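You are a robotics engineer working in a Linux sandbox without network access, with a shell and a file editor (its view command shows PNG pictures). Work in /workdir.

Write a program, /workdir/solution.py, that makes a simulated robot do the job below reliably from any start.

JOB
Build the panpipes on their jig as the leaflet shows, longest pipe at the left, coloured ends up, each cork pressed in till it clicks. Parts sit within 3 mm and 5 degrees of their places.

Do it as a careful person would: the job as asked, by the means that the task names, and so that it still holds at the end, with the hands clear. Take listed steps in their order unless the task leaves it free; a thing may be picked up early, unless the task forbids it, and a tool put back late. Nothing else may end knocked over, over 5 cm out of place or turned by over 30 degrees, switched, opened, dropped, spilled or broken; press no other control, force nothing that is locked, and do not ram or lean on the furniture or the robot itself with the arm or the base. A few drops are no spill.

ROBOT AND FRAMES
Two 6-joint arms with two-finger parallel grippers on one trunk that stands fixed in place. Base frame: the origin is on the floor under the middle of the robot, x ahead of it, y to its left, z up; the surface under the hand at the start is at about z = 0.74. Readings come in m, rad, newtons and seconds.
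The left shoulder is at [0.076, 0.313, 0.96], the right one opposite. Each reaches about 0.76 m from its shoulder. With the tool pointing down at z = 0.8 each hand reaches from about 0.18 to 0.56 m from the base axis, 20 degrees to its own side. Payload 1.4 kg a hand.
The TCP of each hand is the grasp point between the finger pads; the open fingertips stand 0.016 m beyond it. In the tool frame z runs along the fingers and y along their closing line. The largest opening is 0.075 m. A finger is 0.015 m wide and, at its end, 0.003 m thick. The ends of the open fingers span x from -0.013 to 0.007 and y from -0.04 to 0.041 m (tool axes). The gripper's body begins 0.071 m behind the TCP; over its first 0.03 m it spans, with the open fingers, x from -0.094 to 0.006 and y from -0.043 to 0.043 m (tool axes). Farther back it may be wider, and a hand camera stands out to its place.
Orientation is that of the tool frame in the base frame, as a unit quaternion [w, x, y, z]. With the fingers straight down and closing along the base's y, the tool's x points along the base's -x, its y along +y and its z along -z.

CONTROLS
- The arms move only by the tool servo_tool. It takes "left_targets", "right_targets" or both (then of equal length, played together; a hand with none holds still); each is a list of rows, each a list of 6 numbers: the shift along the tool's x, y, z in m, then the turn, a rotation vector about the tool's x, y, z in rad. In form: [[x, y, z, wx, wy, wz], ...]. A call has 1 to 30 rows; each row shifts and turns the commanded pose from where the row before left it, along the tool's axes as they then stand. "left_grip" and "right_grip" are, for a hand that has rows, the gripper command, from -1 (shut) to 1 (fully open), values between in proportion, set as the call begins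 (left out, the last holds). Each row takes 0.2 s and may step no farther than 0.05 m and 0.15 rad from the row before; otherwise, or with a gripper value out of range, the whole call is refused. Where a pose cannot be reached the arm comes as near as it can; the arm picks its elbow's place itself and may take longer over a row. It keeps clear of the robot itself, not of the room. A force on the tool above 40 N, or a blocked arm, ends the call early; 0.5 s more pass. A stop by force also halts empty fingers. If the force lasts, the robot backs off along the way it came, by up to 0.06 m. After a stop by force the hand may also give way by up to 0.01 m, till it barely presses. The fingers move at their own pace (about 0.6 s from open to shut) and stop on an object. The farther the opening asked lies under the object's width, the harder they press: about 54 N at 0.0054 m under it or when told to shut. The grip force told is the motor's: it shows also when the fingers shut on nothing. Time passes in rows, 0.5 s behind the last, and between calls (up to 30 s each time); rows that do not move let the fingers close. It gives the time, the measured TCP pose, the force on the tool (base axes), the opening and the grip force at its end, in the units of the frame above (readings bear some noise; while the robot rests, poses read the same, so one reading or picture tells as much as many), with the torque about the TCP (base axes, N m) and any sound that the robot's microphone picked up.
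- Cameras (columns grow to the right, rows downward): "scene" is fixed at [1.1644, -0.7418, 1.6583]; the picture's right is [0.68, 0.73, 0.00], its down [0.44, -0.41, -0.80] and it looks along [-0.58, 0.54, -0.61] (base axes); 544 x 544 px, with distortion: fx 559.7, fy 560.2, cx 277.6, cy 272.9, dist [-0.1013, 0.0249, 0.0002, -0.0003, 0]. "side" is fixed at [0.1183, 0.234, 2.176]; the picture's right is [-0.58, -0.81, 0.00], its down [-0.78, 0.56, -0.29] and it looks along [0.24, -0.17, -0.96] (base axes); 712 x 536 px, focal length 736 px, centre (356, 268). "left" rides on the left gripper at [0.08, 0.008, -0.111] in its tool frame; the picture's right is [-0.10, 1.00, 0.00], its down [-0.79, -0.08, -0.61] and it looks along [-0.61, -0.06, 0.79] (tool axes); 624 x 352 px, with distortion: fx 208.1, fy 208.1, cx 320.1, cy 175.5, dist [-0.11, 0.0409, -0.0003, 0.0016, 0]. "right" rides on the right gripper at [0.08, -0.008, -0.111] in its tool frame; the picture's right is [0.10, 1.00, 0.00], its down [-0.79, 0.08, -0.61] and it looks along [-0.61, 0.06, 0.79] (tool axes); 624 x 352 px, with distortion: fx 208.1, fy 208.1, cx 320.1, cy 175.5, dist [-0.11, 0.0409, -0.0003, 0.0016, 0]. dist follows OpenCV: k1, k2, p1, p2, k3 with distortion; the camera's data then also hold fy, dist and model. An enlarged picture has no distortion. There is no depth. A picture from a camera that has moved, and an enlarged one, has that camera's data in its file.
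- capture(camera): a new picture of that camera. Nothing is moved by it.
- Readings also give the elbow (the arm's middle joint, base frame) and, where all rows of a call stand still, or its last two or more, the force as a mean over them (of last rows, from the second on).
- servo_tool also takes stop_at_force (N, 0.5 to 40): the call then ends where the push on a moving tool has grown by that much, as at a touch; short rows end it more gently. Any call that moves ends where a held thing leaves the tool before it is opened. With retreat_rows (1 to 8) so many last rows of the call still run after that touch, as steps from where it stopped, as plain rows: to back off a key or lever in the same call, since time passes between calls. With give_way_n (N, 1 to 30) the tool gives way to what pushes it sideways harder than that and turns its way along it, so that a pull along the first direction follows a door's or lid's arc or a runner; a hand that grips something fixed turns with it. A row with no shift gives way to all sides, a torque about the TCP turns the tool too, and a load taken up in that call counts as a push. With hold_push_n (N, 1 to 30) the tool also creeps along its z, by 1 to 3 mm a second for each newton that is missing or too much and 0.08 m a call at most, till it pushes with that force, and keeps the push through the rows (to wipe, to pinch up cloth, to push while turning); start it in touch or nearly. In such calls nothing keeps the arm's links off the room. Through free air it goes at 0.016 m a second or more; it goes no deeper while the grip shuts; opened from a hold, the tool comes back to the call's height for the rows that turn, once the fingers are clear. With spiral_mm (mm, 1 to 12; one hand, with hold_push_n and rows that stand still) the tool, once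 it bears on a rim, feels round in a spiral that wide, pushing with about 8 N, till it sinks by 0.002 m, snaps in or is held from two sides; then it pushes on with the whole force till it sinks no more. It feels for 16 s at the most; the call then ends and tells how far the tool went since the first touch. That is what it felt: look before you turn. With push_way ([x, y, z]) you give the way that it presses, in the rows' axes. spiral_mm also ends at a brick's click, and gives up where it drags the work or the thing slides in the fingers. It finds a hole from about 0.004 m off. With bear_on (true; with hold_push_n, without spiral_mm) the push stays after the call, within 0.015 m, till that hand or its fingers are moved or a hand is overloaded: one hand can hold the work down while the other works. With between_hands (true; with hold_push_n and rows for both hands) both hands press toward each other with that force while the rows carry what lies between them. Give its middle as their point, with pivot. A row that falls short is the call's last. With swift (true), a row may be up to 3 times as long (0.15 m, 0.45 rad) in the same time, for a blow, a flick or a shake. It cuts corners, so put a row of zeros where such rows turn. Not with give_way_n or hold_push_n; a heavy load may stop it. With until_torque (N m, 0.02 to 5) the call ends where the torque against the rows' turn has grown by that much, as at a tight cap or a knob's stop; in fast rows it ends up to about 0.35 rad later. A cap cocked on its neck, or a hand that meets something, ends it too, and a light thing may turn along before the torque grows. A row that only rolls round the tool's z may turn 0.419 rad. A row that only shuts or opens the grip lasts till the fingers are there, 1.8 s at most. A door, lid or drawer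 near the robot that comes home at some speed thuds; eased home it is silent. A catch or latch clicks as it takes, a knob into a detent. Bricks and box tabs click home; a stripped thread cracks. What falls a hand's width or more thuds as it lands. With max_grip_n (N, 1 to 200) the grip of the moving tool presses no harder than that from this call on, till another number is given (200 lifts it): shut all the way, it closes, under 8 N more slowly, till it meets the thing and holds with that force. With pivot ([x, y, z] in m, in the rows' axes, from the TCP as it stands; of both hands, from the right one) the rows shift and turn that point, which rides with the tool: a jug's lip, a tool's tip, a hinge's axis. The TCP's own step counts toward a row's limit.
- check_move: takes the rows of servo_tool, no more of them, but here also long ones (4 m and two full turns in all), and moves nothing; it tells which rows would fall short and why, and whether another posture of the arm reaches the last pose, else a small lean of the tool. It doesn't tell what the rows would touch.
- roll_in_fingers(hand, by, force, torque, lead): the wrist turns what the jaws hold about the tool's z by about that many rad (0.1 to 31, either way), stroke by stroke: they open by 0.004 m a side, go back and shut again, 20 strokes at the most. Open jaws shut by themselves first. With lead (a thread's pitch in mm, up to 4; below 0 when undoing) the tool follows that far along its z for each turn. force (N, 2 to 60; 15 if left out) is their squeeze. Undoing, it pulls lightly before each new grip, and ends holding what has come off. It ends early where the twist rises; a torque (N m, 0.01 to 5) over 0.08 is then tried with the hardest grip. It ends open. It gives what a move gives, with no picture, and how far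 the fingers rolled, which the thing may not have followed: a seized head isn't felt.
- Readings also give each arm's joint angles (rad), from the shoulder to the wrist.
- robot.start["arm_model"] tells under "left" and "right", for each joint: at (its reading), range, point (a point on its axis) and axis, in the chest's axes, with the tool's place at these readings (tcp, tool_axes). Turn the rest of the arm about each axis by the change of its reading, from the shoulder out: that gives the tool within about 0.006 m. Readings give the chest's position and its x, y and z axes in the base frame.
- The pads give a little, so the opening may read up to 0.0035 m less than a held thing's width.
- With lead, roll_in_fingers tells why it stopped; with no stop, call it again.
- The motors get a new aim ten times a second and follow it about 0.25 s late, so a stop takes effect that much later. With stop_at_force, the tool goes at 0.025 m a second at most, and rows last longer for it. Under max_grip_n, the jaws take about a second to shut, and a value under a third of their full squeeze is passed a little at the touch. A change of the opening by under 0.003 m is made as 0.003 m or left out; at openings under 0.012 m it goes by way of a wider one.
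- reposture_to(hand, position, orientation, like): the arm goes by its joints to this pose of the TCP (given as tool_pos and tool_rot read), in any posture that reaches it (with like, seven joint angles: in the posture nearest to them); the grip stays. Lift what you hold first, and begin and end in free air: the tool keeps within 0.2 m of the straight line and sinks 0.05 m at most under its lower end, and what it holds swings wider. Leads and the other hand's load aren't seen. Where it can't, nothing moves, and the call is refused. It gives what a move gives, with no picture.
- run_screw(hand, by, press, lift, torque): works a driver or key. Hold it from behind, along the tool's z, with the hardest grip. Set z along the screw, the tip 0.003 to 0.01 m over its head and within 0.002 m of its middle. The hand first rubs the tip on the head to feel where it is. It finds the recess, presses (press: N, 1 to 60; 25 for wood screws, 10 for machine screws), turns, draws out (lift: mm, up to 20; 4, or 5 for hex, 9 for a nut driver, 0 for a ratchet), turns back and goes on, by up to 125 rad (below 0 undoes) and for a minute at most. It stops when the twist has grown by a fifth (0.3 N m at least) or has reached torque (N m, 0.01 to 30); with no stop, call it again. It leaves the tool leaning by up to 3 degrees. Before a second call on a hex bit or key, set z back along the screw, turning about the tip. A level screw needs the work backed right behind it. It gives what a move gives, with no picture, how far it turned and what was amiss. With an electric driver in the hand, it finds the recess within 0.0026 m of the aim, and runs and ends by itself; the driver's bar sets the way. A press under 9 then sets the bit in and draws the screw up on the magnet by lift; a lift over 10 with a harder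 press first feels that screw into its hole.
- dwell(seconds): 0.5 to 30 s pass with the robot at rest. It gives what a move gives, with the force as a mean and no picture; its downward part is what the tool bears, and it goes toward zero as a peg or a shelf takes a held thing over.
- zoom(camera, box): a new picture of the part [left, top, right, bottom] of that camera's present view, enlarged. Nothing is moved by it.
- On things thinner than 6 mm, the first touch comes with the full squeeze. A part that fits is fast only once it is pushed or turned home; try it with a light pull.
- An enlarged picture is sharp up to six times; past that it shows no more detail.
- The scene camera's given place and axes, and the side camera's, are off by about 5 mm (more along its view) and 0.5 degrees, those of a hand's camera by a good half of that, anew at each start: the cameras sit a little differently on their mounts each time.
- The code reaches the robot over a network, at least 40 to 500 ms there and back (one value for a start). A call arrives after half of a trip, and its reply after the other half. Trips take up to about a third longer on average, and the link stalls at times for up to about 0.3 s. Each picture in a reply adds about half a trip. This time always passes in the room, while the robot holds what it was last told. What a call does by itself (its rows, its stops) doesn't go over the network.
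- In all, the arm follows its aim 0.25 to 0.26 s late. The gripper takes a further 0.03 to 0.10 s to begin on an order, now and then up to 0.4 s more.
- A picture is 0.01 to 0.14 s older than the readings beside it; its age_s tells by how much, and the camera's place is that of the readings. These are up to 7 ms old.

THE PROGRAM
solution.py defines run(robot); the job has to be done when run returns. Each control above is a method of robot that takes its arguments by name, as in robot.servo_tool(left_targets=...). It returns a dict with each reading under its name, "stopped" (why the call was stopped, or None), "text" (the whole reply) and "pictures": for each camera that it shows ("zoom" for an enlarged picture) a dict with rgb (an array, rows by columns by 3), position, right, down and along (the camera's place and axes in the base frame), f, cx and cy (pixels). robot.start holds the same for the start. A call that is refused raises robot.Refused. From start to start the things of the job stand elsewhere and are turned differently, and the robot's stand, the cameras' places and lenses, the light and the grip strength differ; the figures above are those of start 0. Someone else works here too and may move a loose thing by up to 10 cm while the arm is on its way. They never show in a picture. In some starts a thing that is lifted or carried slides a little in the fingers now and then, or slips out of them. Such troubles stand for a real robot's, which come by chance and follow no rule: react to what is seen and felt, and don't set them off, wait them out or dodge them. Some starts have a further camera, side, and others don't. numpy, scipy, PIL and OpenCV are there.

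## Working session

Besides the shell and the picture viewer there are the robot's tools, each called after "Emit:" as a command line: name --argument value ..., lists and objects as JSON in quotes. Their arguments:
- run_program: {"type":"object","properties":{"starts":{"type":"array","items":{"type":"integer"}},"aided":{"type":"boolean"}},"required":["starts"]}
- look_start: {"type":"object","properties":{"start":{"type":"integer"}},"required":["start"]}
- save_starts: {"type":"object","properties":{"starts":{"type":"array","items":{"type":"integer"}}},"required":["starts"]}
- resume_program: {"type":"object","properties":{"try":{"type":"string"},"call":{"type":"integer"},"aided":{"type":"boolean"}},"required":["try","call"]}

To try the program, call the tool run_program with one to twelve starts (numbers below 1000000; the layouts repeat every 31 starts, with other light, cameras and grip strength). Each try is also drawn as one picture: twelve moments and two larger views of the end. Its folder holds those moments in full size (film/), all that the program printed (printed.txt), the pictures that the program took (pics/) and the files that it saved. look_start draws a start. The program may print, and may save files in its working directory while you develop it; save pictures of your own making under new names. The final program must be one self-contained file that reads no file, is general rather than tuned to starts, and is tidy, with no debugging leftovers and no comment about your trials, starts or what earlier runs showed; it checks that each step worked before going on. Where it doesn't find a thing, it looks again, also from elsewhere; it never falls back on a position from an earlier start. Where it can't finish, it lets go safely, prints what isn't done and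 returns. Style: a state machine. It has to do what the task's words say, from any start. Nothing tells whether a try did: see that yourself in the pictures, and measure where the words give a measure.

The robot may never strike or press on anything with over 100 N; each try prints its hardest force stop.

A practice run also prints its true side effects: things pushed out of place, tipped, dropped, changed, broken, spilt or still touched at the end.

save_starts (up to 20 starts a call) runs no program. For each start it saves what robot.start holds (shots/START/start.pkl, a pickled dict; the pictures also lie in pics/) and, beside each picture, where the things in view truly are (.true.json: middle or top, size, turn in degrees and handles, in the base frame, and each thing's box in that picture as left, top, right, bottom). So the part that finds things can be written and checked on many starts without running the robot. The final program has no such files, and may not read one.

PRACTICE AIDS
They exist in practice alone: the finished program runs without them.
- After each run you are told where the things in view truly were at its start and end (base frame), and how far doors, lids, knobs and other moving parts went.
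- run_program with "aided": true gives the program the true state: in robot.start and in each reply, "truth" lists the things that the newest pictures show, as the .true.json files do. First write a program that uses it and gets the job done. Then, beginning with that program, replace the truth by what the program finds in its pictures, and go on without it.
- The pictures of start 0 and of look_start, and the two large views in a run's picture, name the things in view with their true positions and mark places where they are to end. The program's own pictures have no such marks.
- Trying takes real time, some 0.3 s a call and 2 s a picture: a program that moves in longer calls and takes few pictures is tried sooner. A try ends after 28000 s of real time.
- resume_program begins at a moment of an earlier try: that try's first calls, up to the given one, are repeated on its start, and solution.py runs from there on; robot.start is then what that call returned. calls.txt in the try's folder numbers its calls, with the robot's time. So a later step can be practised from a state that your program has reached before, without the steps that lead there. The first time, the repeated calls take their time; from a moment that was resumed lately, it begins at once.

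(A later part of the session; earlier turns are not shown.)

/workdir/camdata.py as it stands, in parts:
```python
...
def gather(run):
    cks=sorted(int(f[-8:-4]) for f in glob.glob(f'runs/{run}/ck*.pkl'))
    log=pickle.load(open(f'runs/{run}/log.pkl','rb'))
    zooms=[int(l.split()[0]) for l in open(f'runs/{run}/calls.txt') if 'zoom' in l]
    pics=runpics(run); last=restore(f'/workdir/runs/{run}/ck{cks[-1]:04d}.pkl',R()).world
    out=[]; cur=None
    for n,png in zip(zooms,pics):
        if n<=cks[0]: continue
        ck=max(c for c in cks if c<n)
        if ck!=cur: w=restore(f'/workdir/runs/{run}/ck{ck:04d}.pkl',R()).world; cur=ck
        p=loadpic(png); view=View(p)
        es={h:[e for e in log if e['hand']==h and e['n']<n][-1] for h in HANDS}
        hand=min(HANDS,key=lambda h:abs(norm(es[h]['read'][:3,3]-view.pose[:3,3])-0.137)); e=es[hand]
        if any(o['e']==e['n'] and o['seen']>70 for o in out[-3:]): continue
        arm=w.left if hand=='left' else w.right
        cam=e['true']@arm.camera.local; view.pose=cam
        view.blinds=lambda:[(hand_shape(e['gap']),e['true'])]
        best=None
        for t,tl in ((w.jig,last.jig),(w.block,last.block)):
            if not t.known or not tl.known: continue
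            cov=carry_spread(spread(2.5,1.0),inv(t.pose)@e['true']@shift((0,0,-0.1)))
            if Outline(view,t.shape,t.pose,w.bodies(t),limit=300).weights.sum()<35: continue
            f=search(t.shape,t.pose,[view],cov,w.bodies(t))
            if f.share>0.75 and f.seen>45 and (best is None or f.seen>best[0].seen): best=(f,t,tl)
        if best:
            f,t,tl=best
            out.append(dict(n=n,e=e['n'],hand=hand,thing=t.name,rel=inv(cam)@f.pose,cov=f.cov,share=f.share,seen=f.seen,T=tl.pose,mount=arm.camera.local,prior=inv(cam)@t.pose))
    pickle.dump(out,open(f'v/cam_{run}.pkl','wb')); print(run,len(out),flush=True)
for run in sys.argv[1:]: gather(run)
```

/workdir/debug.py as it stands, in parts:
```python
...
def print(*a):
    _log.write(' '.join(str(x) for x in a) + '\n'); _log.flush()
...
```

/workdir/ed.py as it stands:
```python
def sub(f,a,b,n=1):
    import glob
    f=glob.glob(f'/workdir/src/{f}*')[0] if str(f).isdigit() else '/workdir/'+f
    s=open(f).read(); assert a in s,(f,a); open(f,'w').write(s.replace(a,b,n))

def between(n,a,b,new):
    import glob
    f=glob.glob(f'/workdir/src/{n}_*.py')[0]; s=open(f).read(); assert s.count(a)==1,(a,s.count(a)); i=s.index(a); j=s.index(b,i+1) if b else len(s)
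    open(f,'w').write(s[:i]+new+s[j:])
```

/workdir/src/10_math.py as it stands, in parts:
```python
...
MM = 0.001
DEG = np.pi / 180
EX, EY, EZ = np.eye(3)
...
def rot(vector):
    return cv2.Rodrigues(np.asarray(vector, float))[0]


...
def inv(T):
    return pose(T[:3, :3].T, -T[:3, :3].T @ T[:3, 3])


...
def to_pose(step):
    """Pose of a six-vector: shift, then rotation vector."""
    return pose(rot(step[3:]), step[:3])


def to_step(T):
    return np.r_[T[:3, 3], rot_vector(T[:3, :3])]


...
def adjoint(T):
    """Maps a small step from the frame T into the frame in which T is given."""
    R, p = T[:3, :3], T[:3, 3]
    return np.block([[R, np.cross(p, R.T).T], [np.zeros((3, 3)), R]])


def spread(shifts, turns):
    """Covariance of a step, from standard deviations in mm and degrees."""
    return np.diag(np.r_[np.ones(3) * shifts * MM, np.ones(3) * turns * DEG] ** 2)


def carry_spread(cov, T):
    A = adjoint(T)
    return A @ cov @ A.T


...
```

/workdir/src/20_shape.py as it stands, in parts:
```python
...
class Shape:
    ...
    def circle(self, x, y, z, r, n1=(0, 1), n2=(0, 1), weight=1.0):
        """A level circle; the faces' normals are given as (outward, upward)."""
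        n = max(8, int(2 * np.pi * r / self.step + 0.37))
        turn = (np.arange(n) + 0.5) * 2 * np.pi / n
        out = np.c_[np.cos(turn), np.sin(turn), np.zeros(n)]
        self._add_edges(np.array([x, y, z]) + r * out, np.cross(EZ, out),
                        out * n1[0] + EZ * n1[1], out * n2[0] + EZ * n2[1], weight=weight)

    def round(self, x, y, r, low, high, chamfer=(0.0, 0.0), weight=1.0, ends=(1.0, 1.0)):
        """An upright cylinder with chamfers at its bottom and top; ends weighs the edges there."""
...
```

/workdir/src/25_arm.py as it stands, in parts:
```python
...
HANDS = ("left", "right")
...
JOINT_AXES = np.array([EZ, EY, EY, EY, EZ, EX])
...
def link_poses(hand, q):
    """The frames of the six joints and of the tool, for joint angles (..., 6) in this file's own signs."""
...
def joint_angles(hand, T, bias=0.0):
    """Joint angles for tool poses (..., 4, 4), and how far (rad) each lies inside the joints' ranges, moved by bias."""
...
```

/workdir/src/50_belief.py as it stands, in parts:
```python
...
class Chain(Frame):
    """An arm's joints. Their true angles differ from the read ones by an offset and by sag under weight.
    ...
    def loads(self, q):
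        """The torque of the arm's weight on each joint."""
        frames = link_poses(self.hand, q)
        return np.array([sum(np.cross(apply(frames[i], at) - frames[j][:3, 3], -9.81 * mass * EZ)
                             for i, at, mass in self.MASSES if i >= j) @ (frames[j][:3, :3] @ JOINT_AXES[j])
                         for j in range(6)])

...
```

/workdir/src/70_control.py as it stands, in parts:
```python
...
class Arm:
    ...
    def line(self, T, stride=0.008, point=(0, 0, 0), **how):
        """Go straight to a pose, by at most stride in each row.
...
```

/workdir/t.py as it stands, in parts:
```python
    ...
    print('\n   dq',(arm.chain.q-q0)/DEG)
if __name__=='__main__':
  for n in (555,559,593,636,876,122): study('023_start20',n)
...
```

```bash
cd /workdir && cat > camfit.py <<'E'
from scenes import *
def data(run,hand):
    log=pickle.load(open(f'runs/{run}/log.pkl','rb')); by={e['n']:e for e in log}
    S=[s for s in pickle.load(open(f'v/cam_{run}.pkl','rb')) if s['hand']==hand]
    mount=S[-1]['mount']; ch=Chain(hand,by[S[0]['e']]['read'])
    for s in S:
        e=by[s['e']]; s['q']=joint_angles(hand,e['read'])[0]; s['load']=ch.loads(s['q']); s['C']=s['T']@inv(s['rel'])
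        s['d']=joint_angles(hand,s['C']@inv(mount))[0]-s['q']; s['log']=e
        fr=link_poses(hand,s['q']); J=np.array([adjoint(inv(s['T'])@F)[:,3:]@a for F,a in zip(fr,JOINT_AXES)]).T
        Ji=np.linalg.inv(J); s['sd']=np.sqrt(np.diag(Ji@s['cov']@Ji.T))
        prev=[x for x in log if x['hand']==hand and x['n']<=s['e']]; s['hist']=np.array([joint_angles(hand,x['read'])[0] for x in prev[-8:]])
    return S,mount
if __name__=='__main__':
    rows=[]
    for run in sys.argv[1:]:
      for hand in HANDS:
        S,_=data(run,hand); row=[]
        for j in (1,2,3,4,5):
            im=np.full((200,300,3),255,np.uint8); L=np.array([s['load'][j] for s in S]); D=np.array([s['d'][j] for s in S])/DEG; sd=np.array([s['sd'][j] for s in S])/DEG
            lo,hi=min(L.min(),0)-.05,max(L.max(),0)+.05; m=np.median(D)
            X=lambda l:int((l-lo)/(hi-lo)*299); cv2.line(im,(X(0),0),(X(0),199),(200,200,200))
            for g in range(-3,4): cv2.line(im,(0,100-g*30),(299,100-g*30),(230,230,230))
            for l,d,s_,s in zip(L,D,sd,S):
                if s_<0.6: cv2.circle(im,(X(l),int(100-(d-m)*30)),2,(0,0,255) if s['thing']=='jig' else (255,0,0),-1 if s_<0.25 else 1)
            cv2.putText(im,f'{run[9:]} {hand} q{j+1} med {m:.1f} L {lo:.1f}..{hi:.1f}',(3,12),0,0.4,(0,0,0)); cv2.rectangle(im,(0,0),(299,199),(0,0,0)); row.append(im)
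        rows.append(np.hstack(row))
    cv2.imwrite('v/plot.png',np.vstack(rows))
E
export OMP_NUM_THREADS=1; python3 camfit.py 023_start20 023_start0 023_start23
```

```text
(no output)
```

View /workdir/v/plot.png

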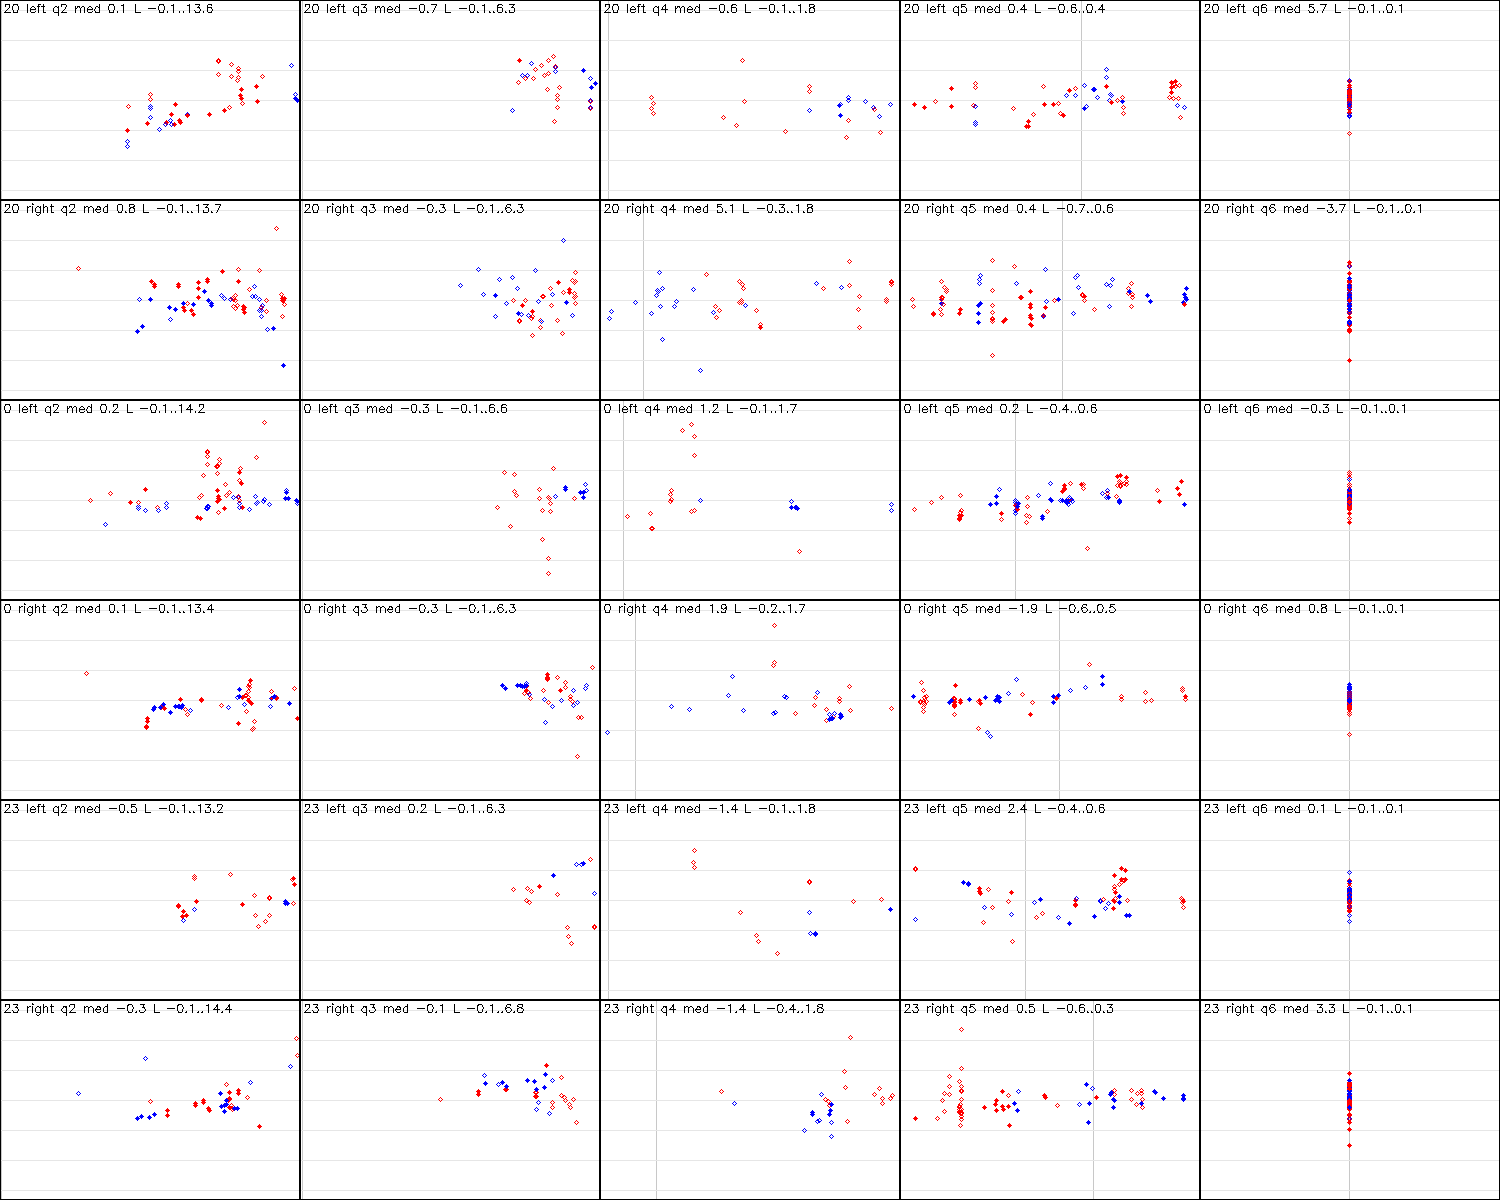

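```bash
cd /workdir && cat > camreg.py <<'E'
from camfit import *
def q6load(hand,q):
    F=link_poses(hand,q); ax=F[5][:3,0]; return np.array([np.cross(F[6][:3,:3]@v,-EZ)@ax for v in (EX,EY)])
def feats(s,hand,kinds):
    cols=[];pri=[];nm=[]
    def add(j,v,sd,n): c=np.zeros(6); c[j]=v; cols.append(c); pri.append(sd*DEG); nm.append(f'{n}{j+1}')
    q,L=s['q'],s['load']
    def play(j,b):
        e=0
        for d in np.diff(s['hist'][:,j]): e=np.clip(e-d,-b,b)
        return e/b
    for j in range(6): add(j,1,4,'off')
    for j in range(1,5): add(j,L[j],[0,.2,.3,.7,.7][j],'sag')
    add(0,play(0,0.13*DEG),.3,'bl')
    if 'l6' in kinds:
        for v in q6load(hand,q): add(5,v,1,'l6_')
    if 'sign' in kinds:
        for j in (3,4): add(j,np.tanh(L[j]/0.05),1,'sg')
        add(5,np.tanh(q6load(hand,q)[0]/0.1),1,'sg')
    if 'dir' in kinds:
        for j in (1,2,3,4,5): add(j,play(j,0.3*DEG),1,'bl')
    if 'gain' in kinds:
        for j in range(6): add(j,q[j],1,'gain')
    if 'sin' in kinds:
        for j in range(6): add(j,np.sin(q[j]),1,'sin'); add(j,np.cos(q[j]),1,'cos')
    if 'sin2' in kinds:
        for j in range(6): add(j,np.sin(2*q[j]),1,'sin2'); add(j,np.cos(2*q[j]),1,'cos2')
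    return np.array(cols).T,pri,nm
def fit(run,hand,kinds,show=False):
    S,mount=data(run,hand); x=None
    for it in range(5):
        H=0;g=0;res=[]
        for s in S:
            Fm,pri,nm=feats(s,hand,kinds); n=len(pri)
            extra=36*('geom' in kinds)
            if x is None: x=np.zeros(n+18+extra); P=np.r_[pri,[2*MM]*3,[.3*DEG]*3,([4*MM]*3+[.1*DEG]*2+[.6*DEG])*2,([1.5*MM]*3+[0.5*DEG]*3)*(extra//6)]
            fr=link_poses(hand,s['q']+Fm@x[:n]); C=fr[6]@mount@to_pose(x[n:n+6]); k=n+6+6*(s['thing']!='jig'); T=s['T']@to_pose(x[k:k+6])
            A=np.zeros((6,len(x))); J=np.array([adjoint(inv(T)@F)[:,3:]@a for F,a in zip(fr,JOINT_AXES)]).T
            A[:,:n]=-J@Fm; A[:,n:n+6]=-adjoint(inv(T)@C); A[:,k:k+6]=np.eye(6)
            r=to_step(inv(inv(C)@T)@s['rel'])
            if extra:
                A[:,n+18:]=-np.hstack([adjoint(inv(T)@F) for F in fr[:6]]); r=r-A[:,n+18:]@x[n+18:]
            cov=s['cov']+carry_spread(spread(0.4,0.12),inv(T)@fr[6])
            W=np.linalg.inv(cov); chi=r@W@r; wgt=1/(1+chi/25) if it else 1
            H=H+wgt*A.T@W@A; g=g+wgt*A.T@W@r; res.append((chi,*(adjoint(inv(fr[6])@T)@r)))
        x=x+np.linalg.solve(H+np.diag(P**-2.),g-x/P**2)
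    res=np.array(res)
    if show: print('   ',' '.join(f'{a}={v/DEG:.2f}' for a,v in zip(nm,x)))
    return res,S
if __name__=='__main__':
  for kinds in ([],['l6'],['sign'],['dir'],['gain'],['sin'],['sin2'],['geom']):
    out=[]
    for run in ('023_start20','023_start0','023_start23','023_start9'):
        for hand in HANDS:
            res,_=fit(run,hand,kinds); out.append(f'{np.median(res[:,0]):.1f}/{np.percentile(res[:,0],90):.0f}')
    print(kinds,*out,flush=True)
E
export OMP_NUM_THREADS=1; time python3 camreg.py
```

```text
[] 7.2/35 25.7/115 6.1/20 4.6/26 9.0/30 6.2/45 6.5/22 2.3/6
['l6'] 6.7/32 26.3/108 6.1/21 4.5/27 9.3/29 6.1/43 6.5/22 2.2/6
['sign'] 7.0/34 25.5/113 6.1/21 4.6/28 9.0/30 5.1/43 6.2/21 2.1/5
['dir'] 6.8/36 25.5/120 6.3/20 4.4/27 9.1/28 5.5/44 6.4/22 2.3/6
['gain'] 7.7/30 24.7/113 5.5/20 4.7/31 7.3/26 5.6/44 5.5/21 2.3/6
['sin'] 6.5/26 19.7/85 5.5/21 4.0/21 7.8/26 4.4/44 5.7/19 2.2/6
['sin2'] 6.5/27 17.4/78 5.8/20 4.2/23 8.1/27 4.8/44 5.9/19 2.1/6
['geom'] 8.2/21 22.7/83 5.1/19 3.8/27 7.9/26 6.4/42 5.7/19 1.8/5
real	0m24.286s
user	0m24.239s
sys	0m0.044s
```

```bash
cd /workdir && cat > t3.py <<'E'
from camreg import *
np.set_printoptions(precision=1)
res,S=fit(sys.argv[1],sys.argv[2],[],True)
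for r,s in zip(res,S): print(s['n'],s['thing'][:4],f"{s['share']:.2f}/{s['seen']:.0f} chi {r[0]:.0f}",r[1:4]/MM,r[4:]/DEG,np.round(s['q']/DEG).astype(int),s['log']['state'][:5])
E
export OMP_NUM_THREADS=1; python3 t3.py 023_start20 right | awk 'NR==1 || NR%2==0'
```

```text
    off1=-2.68 off2=-0.82 off3=-0.03 off4=5.73 off5=0.64 off6=-3.89 sag2=0.12 sag3=-0.06 sag4=0.46 sag5=0.42 bl1=0.13
14 jig 0.82/378 chi 52 [ 7.9 -2.6 -7.2] [ 0.4 -1.3 -0. ] [-31 -15 106  70   3  -9] searc
37 jig 0.87/238 chi 66 [ 1.3 -3.1 -0.4] [-0.1 -0.2  0.1] [ 41  56  62  46  11 -44] inser
47 jig 0.87/354 chi 122 [ 1.6 -4.1 -1. ] [ 0.1  0.1 -0. ] [ 41  57  60  47  11 -45] inser
57 jig 0.85/364 chi 147 [ 1.1 -4.8 -0.9] [-0.2 -0.4  0.1] [ 41  58  58  48  11 -45] inser
68 jig 0.91/375 chi 144 [-0.  -4.9 -0.4] [-0.  -0.3 -0.2] [ 41  56  53  56  11 -45] relea
103 jig 0.79/282 chi 29 [ 1.2  0.8 -0.9] [-0.1  0.4  0.5] [15 40 88 27 55 -8] carry
139 jig 0.77/244 chi 6 [-0.4  0.1 -1.2] [-0.1  0.  -0. ] [ 69  31 121 -32 -47 -14] carry
178 jig 0.80/167 chi 6 [-0.4  0.8  1.4] [ 0.1 -0.   0.2] [ 59  29 129 -47 -18 -33] carry
214 jig 0.83/178 chi 5 [ 0.3 -0.5 -1. ] [-0.4 -0.1  0.2] [ 69  39 105 -23 -50  -2] carry
252 jig 0.80/185 chi 11 [-1.4 -0.7  0.5] [-0.1  0.1  0.2] [ 56  16 145 -46 -17 -38] carry
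277 jig 0.80/100 chi 21 [ 1.  -0.9  2.1] [-0.   0.4  0.5] [ 29  28 137 -63  30  -5] inser
307 jig 0.85/105 chi 8 [-0.7 -0.7  1. ] [-0.3  0.2  0.4] [ 25  22 123 -23  38 -22] inser
342 jig 0.90/139 chi 5 [ 0.  -0.5 -0.2] [ 0.  -0.   0.3] [ 60  24 134 -36 -48  -5] carry
371 jig 0.96/109 chi 21 [-0.9  1.9 -1. ] [ 0.2  0.  -0.2] [ 41  14 138  -8  17 -24] grasp
409 jig 0.80/169 chi 26 [0.1 3.2 2.6] [ 0.5 -0.8 -0.3] [ 35  37  77  38  27 -46] inser
418 jig 0.78/160 chi 40 [-0.3  1.2  0.8] [-0.2  0.1  0.8] [ 35  37  79  35  27 -46] inser
426 jig 0.75/155 chi 99 [5.  2.1 1. ] [0.6 1.6 0.2] [ 35  38  82  32  27 -46] inser
450 jig 0.91/162 chi 31 [ 0.8  2.6 -0.5] [-0.1 -0.3 -0.1] [ 36  37  73  41  27 -46] relea
492 cork 0.93/83 chi 2 [ 0.1 -0.3 -0.3] [ 0.2 -0.3  0.2] [-17  62  69  62  29  59] appro
522 cork 0.89/213 chi 50 [-1.2  2.4  1.7] [ 0.1 -0.2  0.1] [   6   34   98   51   29 -102] appro
533 cork 0.80/87 chi 43 [-0.3  2.4  1.4] [ 0.3 -0.8  0.2] [   6   36   99   48   29 -102] grasp
559 cork 0.98/121 chi 104 [-2.   3.6  1.2] [ 0.   0.1 -0. ] [ 13  54  65  50 -29  84] appro
593 cork 0.77/66 chi 359 [ 3.6 -8.3 -2.8] [ 0.  -0.3  0.1] [  16   67   42   75   38 -109] appro
621 jig 0.90/65 chi 54 [1.8 2.2 0.3] [-0.3 -0.3 -0.5] [20 55 70 50 59 92] inser
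636 cork 0.98/117 chi 529 [-8.3 -0.6 -0.1] [ 0.2 -1.7  0.4] [12 61 50 50 -5 24] appro
659 cork 0.95/52 chi 7 [ 0.3 -0.9  0.7] [-0.6 -0.3  0.2] [ 12  15 132  31 -17 110] relea
665 cork 0.96/97 chi 8 [-0.7 -0.8  2. ] [ 0.2 -0.1  0.2] [-11  22 136  24  44 -97] appro
679 jig 1.00/63 chi 55 [-2.8  1.  -1.5] [-0.1 -0.3 -0.3] [19 50 73 52 44 92] inser
694 jig 0.91/48 chi 77 [ 1.7  0.6 -0.7] [-0.7 -1.3  1.2] [15 53 71 58 16 97] appro
719 cork 0.83/321 chi 9 [-0.5  0.1  0. ] [0.3 0.3 0.3] [ 62  38 100  32 -45  89] appro
730 jig 0.89/136 chi 10 [ 0.5 -1.4 -2. ] [-0.4  0.2 -0.2] [ 63  38  99  33 -45  89] grasp
737 jig 1.00/54 chi 25 [-0.9 -1.6  3.1] [ 0.  -0.6 -0.5] [ 17  41  92  34  43 104] inser
753 cork 0.97/172 chi 20 [ 1.1 -0.5  1.5] [ 0.8 -0.5 -0.1] [31 44 65 54 -5 -3] searc
757 jig 0.95/138 chi 16 [ 1.9 -0.1 -0.6] [-0.4  0.   0.2] [ 16  44  86  39  37 -61] appro
762 cork 0.90/92 chi 14 [ 1.  0. -1.] [-0.2  0.3  0.3] [ 24  25 111   9  -4  34] recov
766 cork 0.98/51 chi 81 [ 3.6 -0.8  1.9] [-0.2 -0.5 -0.6] [15 52 75 55 15 99] appro
770 cork 0.99/72 chi 10 [ 0.1 -0.5 -0.4] [-0.3  0.8 -0.4] [ 18  50  73  59   6 106] appro
788 cork 0.92/140 chi 50 [-0.5 -2.3  0.9] [ 0.3 -0.1 -0.4] [ 17  32 107  49 -23 103] relea
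792 cork 0.93/156 chi 7 [ 0.7 -0.  -0.2] [0.2 0.2 0.1] [ 30  29 123  27 -45  99] appro
802 jig 0.92/66 chi 16 [ 1.7 -1.1 -0.1] [ 0.2 -0.1 -0.1] [14 41 91 38 44 99] carry
810 jig 1.00/60 chi 25 [-1.3 -0.4  3.1] [-0.1 -0.2 -0.5] [14 43 93 34 44 99] inser
876 cork 0.89/163 chi 183 [-6.6  3.   0.9] [-0.1 -0.4  0.2] [ 38  52  46  75 -15  89] press
898 cork 0.87/143 chi 10 [ 0.2 -0.7 -0.2] [-0.   0.3 -0.4] [ 34  45  62  67 -16  96] press
```

```bash
cd /workdir && python3 - <<'E'
from ed import sub
sub('camreg.py',"([1.5*MM]*3+[0.5*DEG]*3)*(extra//6)]","([6*MM]*3+[2*DEG]*3)*(extra//6)]")
sub('camreg.py',"    S,mount=data(run,hand); x=None","    S,mount=data(run,hand); x=None\n    if 'jig' in kinds: S=[s for s in S if s['thing']=='jig']")
sub('camreg.py',"    return res,S","    if show: print((x[n:].reshape(-1,6)/np.r_[[MM]*3,[DEG]*3]).round(1))\n    return res,S")
E
cat > t4.py <<'E'
from camreg import *
for kinds in (['jig'],['jig','geom'],['jig','sin','sin2'],['jig','dir','sign','l6'],['geom'],['sin','sin2']):
    res,S=fit('023_start20','right',kinds,True); print(kinds,f'{np.median(res[:,0]):.1f}/{np.percentile(res[:,0],90):.0f}')
E
export OMP_NUM_THREADS=1; python3 t4.py
```

```text
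    off1=-2.83 off2=0.36 off3=0.37 off4=5.56 off5=0.72 off6=-3.96 sag2=0.06 sag3=-0.10 sag4=0.02 sag5=0.41 bl1=0.17
[[ 0.8 -1.   1.9  0.  -0.  -0.1]
 [-1.8 -0.8 -3.2  0.2  0.4 -0. ]
 [ 0.   0.   0.   0.   0.   0. ]]
['jig'] 27.0/99
    off1=-2.18 off2=1.18 off3=-0.03 off4=4.01 off5=0.44 off6=-2.79 sag2=0.00 sag3=-0.05 sag4=-0.11 sag5=0.28 bl1=0.15
[[ 0.   0.1  0.1  0.   0.  -0. ]
 [-4.4 -2.3 -1.2  0.2  0.1 -0.2]
 [ 0.   0.   0.   0.   0.   0. ]
 [-2.   0.4  2.7  0.9  0.2 -0.5]
 [ 0.6  0.4 -3.5 -0.5  0.3 -0.7]
 [-3.   0.4  1.4 -0.2 -0.  -0.3]
 [-1.   0.4 -0.3  0.1  1.   0.2]
 [ 0.2  2.6 -0.3 -0.7 -0.3  0.1]
 [ 0.2  0.4  1.3 -0.7  0.2  0. ]]
['jig', 'geom'] 19.3/64
    off1=-2.70 off2=0.71 off3=0.58 off4=6.23 off5=1.32 off6=-3.50 sag2=-0.02 sag3=0.08 sag4=-0.93 sag5=-0.68 bl1=0.13 sin1=-1.16 cos1=-0.01 sin2=-0.30 cos2=0.22 sin3=0.16 cos3=1.87 sin4=-0.06 cos4=-0.07 sin5=-1.51 cos5=-0.88 sin6=-0.03 cos6=-0.60 sin21=0.88 cos21=-0.19 sin22=0.24 cos22=0.08 sin23=-0.43 cos23=0.70 sin24=-0.74 cos24=-0.11 sin25=0.50 cos25=0.26 sin26=-0.07 cos26=0.06
[[ 0.7  0.2  0.7  0.1 -0.1 -0.1]
 [-3.7 -2.5 -3.8  0.1  0.4 -0. ]
 [ 0.   0.   0.   0.   0.   0. ]]
['jig', 'sin', 'sin2'] 13.8/54
    off1=-2.77 off2=0.02 off3=0.03 off4=5.98 off5=0.77 off6=-3.59 sag2=0.07 sag3=-0.06 sag4=0.10 sag5=0.75 bl1=0.14 l6_6=0.30 l6_6=0.57 sg4=-0.32 sg5=-0.16 sg6=-0.30 bl2=0.04 bl3=-0.07 bl4=-0.06 bl5=-0.01 bl6=0.12
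[[ 1.3 -0.7  1.9  0.2 -0.2 -0.3]
 [-1.7 -0.2 -1.1  0.1  0.3 -0.1]
 [ 0.   0.   0.   0.   0.   0. ]]
['jig', 'dir', 'sign', 'l6'] 22.3/79
    off1=-1.70 off2=0.55 off3=-0.36 off4=3.95 off5=0.41 off6=-2.79 sag2=0.06 sag3=-0.01 sag4=0.23 sag5=0.26 bl1=0.13
[[ 0.   0.1  0.1  0.   0.  -0. ]
 [-3.4 -1.9 -0.1  0.2  0.1  0. ]
 [-2.1 -1.8 -0.5 -0.   0.2  0.1]
 [-0.1  0.   1.4  0.7  0.1 -0.4]
 [ 0.4  0.  -4.9 -0.1  0.1 -0.6]
 [-2.9  0.   1.6 -0.  -0.1 -0.5]
 [-2.7  0.  -0.2  0.1  1.   0.1]
 [ 0.2  1.6 -0.2 -0.7 -0.2  0.1]
 [ 0.2  0.1  1.1 -0.7  0.1  0. ]]
['geom'] 22.7/86
    off1=-2.63 off2=1.09 off3=0.93 off4=3.68 off5=1.04 off6=-3.79 sag2=-0.03 sag3=0.05 sag4=0.02 sag5=-0.44 bl1=0.12 sin1=-1.58 cos1=0.58 sin2=-1.25 cos2=0.65 sin3=-0.10 cos3=2.95 sin4=-0.33 cos4=2.36 sin5=-0.82 cos5=-0.57 sin6=0.14 cos6=-0.15 sin21=0.74 cos21=-0.53 sin22=0.36 cos22=-0.61 sin23=-1.02 cos23=0.90 sin24=-0.13 cos24=-0.69 sin25=0.09 cos25=0.19 sin26=-0.03 cos26=-0.06
[[-0.1  0.3  0.7  0.  -0.  -0.1]
 [-3.1 -1.9 -2.4  0.1  0.4  0.1]
 [-2.5 -1.4 -2.8  0.1  0.3  0. ]]
['sin', 'sin2'] 16.5/63
```

```bash
cd /workdir && cat > t3.py <<'E'
from camreg import *
np.set_printoptions(precision=1)
res,S=fit(sys.argv[1],sys.argv[2],[],False)
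for r,s in zip(res,S):
  if int(sys.argv[3])<s['n']<int(sys.argv[4]): print(s['n'],s['thing'][:4],f"{s['share']:.2f}/{s['seen']:.0f} chi {r[0]:.0f}",r[1:4]/MM,r[4:]/DEG,np.round(s['q']/DEG,1),s['log']['state'][:5],np.round(np.array(s['log']['joints'])/DEG,1))
E
export OMP_NUM_THREADS=1; python3 t3.py 023_start20 right 480 650; python3 t3.py 023_start20 right 0 110
```

```text
488 cork 0.94/93 chi 8 [ 0.6 -0.8 -0.2] [ 0.2 -0.4  0.1] [-16.5  58.7  70.1  64.1  29.2  59.7] appro [-16.5  58.7   0.   70.1  64.1  60.8  59.7]
492 cork 0.93/83 chi 2 [ 0.1 -0.3 -0.3] [ 0.2 -0.3  0.2] [-16.8  62.1  69.3  62.1  29.2  58.6] appro [-16.8  62.3   0.   69.1  62.3  60.8  58.5]
500 cork 0.90/64 chi 11 [ 0.   0.6 -1. ] [ 0.3 -0.6  0.3] [-16.6  60.2  67.4  66.4  29.   58.7] grasp [-16.6  60.3   0.   67.4  66.5  61.   58.7]
522 cork 0.89/213 chi 50 [-1.2  2.4  1.7] [ 0.1 -0.2  0.1] [   6.3   33.7   97.8   50.7   28.6 -102. ] appro [   6.2   33.8    0.    97.8   50.8   61.4 -101.9]
526 cork 0.94/145 chi 41 [-0.5  2.1  2.1] [ 0.2 -0.5  0.3] [   6.4   36.5   99.5   46.6   28.6 -101.9] appro [   6.4   36.5    0.    99.5   46.5   61.4 -101.9]
533 cork 0.80/87 chi 43 [-0.3  2.4  1.4] [ 0.3 -0.8  0.2] [   6.4   36.1   98.6   48.1   28.6 -101.8] grasp [   6.4   36.1    0.    98.7   48.    61.4 -101.8]
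557 jig 0.95/58 chi 29 [ 2.  -0.6 -1.9] [0.5 0.6 0.1] [ 15.6  40.5  87.6  21.4  28.1 -20.6] recov [ 15.7  40.5   0.   87.7  21.4  61.9 -20.6]
559 cork 0.98/121 chi 104 [-2.   3.6  1.2] [ 0.   0.1 -0. ] [ 12.6  54.5  64.8  50.2 -29.5  83.6] appro [ 12.6  54.5   0.   64.7  50.3 119.5  83.6]
563 cork 0.98/96 chi 344 [-2.6  6.9  0.3] [0.4 0.3 0.3] [ 12.4  61.3  56.2  54.9 -30.5  90.9] appro [ 12.4  61.2   0.   56.5  54.7 120.5  90.7]
593 cork 0.77/66 chi 359 [ 3.6 -8.3 -2.8] [ 0.  -0.3  0.1] [  16.1   67.2   42.2   74.6   37.6 -109.1] appro [  16.1   67.3    0.    42.1   74.7   52.3 -109.2]
617 jig 0.83/85 chi 37 [2.  2.6 0.3] [-0.2 -0.1  0.1] [19.5 51.8 73.  49.8 58.8 92.9] carry [19.5 51.7  0.  73.  49.8 31.3 92.9]
621 jig 0.90/65 chi 54 [1.8 2.2 0.3] [-0.3 -0.3 -0.5] [19.5 55.3 70.4 49.9 59.4 92.3] inser [19.5 55.3  0.  70.4 50.  30.6 92.2]
626 jig 0.89/64 chi 64 [1.6 3.6 0.7] [-0.2 -0.3 -0. ] [19.6 55.7 72.1 47.2 59.6 92.3] inser [19.6 55.8  0.  71.9 47.4 30.5 92.3]
636 cork 0.98/117 chi 529 [-8.3 -0.6 -0.1] [ 0.2 -1.7  0.4] [11.5 61.3 49.8 49.5 -5.3 23.6] appro [11.5 61.2  0.  49.9 49.4 95.3 23.6]
640 cork 0.99/85 chi 643 [-9.9 -1.1  0.9] [ 0.2 -0.9  0.3] [11.2 64.1 49.8 46.  -5.6 22.6] appro [11.2 64.1  0.  49.8 45.9 95.5 22.6]
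14 jig 0.82/378 chi 52 [ 7.9 -2.6 -7.2] [ 0.4 -1.3 -0. ] [-31.2 -15.5 105.5  69.9   2.9  -9.4] searc [-31.2 -15.5   0.  105.6  69.8  87.2  -9.4]
33 jig 0.83/445 chi 50 [ 0.6 -0.4  0.5] [ 1.5 -0.6 -0.3] [ 40.8  52.8  60.   51.   10.9 -44.2] carry [ 40.8  52.7   0.   60.2  50.9  79.  -44.3]
37 jig 0.87/238 chi 66 [ 1.3 -3.1 -0.4] [-0.1 -0.2  0.1] [ 41.3  55.8  61.6  45.7  11.  -44.1] inser [ 41.3  55.9   0.   61.3  45.9  79.  -44.2]
43 jig 0.85/279 chi 64 [ 1.2 -3.   0.8] [-0.  -0.2  0.1] [ 40.9  56.9  61.3  44.9  11.  -44.4] inser [ 40.9  56.9   0.   61.2  45.1  78.9 -44.5]
47 jig 0.87/354 chi 122 [ 1.6 -4.1 -1. ] [ 0.1  0.1 -0. ] [ 40.9  56.6  60.   46.7  11.1 -44.5] inser [ 40.9  56.7   0.   60.   46.7  78.9 -44.6]
53 jig 0.84/272 chi 109 [ 1.8 -3.7 -0.7] [ 0.1  0.2 -0.2] [ 40.9  57.4  60.4  45.7  11.1 -44.6] inser [ 40.9  57.3   0.   60.6  45.5  78.9 -44.6]
57 jig 0.85/364 chi 147 [ 1.1 -4.8 -0.9] [-0.2 -0.4  0.1] [ 40.7  57.6  58.3  48.1  11.1 -44.7] inser [ 40.7  57.6   0.   58.4  48.   79.  -44.7]
63 jig 0.85/268 chi 106 [ 0.8 -4.   0.6] [-0.1 -0.6  0.1] [ 40.9  58.   59.4  46.4  10.6 -44.6] inser [ 40.9  58.1   0.   59.2  46.6  79.4 -44.6]
68 jig 0.91/375 chi 144 [-0.  -4.9 -0.4] [-0.  -0.3 -0.2] [ 40.8  55.8  52.7  55.6  10.6 -44.8] relea [ 40.8  55.7   0.   52.9  55.4  79.4 -44.8]
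86 jig 0.90/266 chi 33 [ 1.1  0.7 -0.9] [-0.1  0.4  0.6] [14.6 39.8 87.6 27.2 54.5 -8. ] carry [14.6 39.8  0.  87.5 27.2 35.5 -8.1]
103 jig 0.79/282 chi 29 [ 1.2  0.8 -0.9] [-0.1  0.4  0.5] [14.6 39.8 87.6 27.2 54.5 -8. ] carry [14.6 39.8  0.  87.5 27.2 35.5 -8.1]
```

```bash
cd /workdir && cat > t5.py <<'E'
from camreg import *
rows=[]
for run in ('023_start20','023_start0','023_start23'):
  for hand in HANDS:
    res,S=fit(run,hand,[]); row=[]
    E_=np.array([rot(-EZ*s['q'][0])@s['log']['true'][:3,:3]@r[1:4] for r,s in zip(res,S)])/MM
    for j in range(6):
        im=np.full((200,250,3),255,np.uint8); Q=np.array([s['q'][j] for s in S])/DEG; lo,hi=Q.min()-3,Q.max()+3
        for g in range(-2,3): cv2.line(im,(0,100-g*40),(299,100-g*40),(225,225,225))
        for q,e in zip(Q,E_):
            for v,c in zip(e,((0,0,255),(0,180,0),(255,0,0))): cv2.circle(im,(int((q-lo)/(hi-lo)*249),int(100-v*8)),2 if c[2] else 1,c,-1)
        cv2.putText(im,f'{run[9:]} {hand} q{j+1} {lo:.0f}..{hi:.0f}',(3,12),0,0.4,(0,0,0)); cv2.rectangle(im,(0,0),(249,199),(0,0,0)); row.append(im)
    rows.append(np.hstack(row))
cv2.imwrite('v/plot.png',np.vstack(rows))
E
export OMP_NUM_THREADS=1; python3 t5.py
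```

```text
(no output)
```

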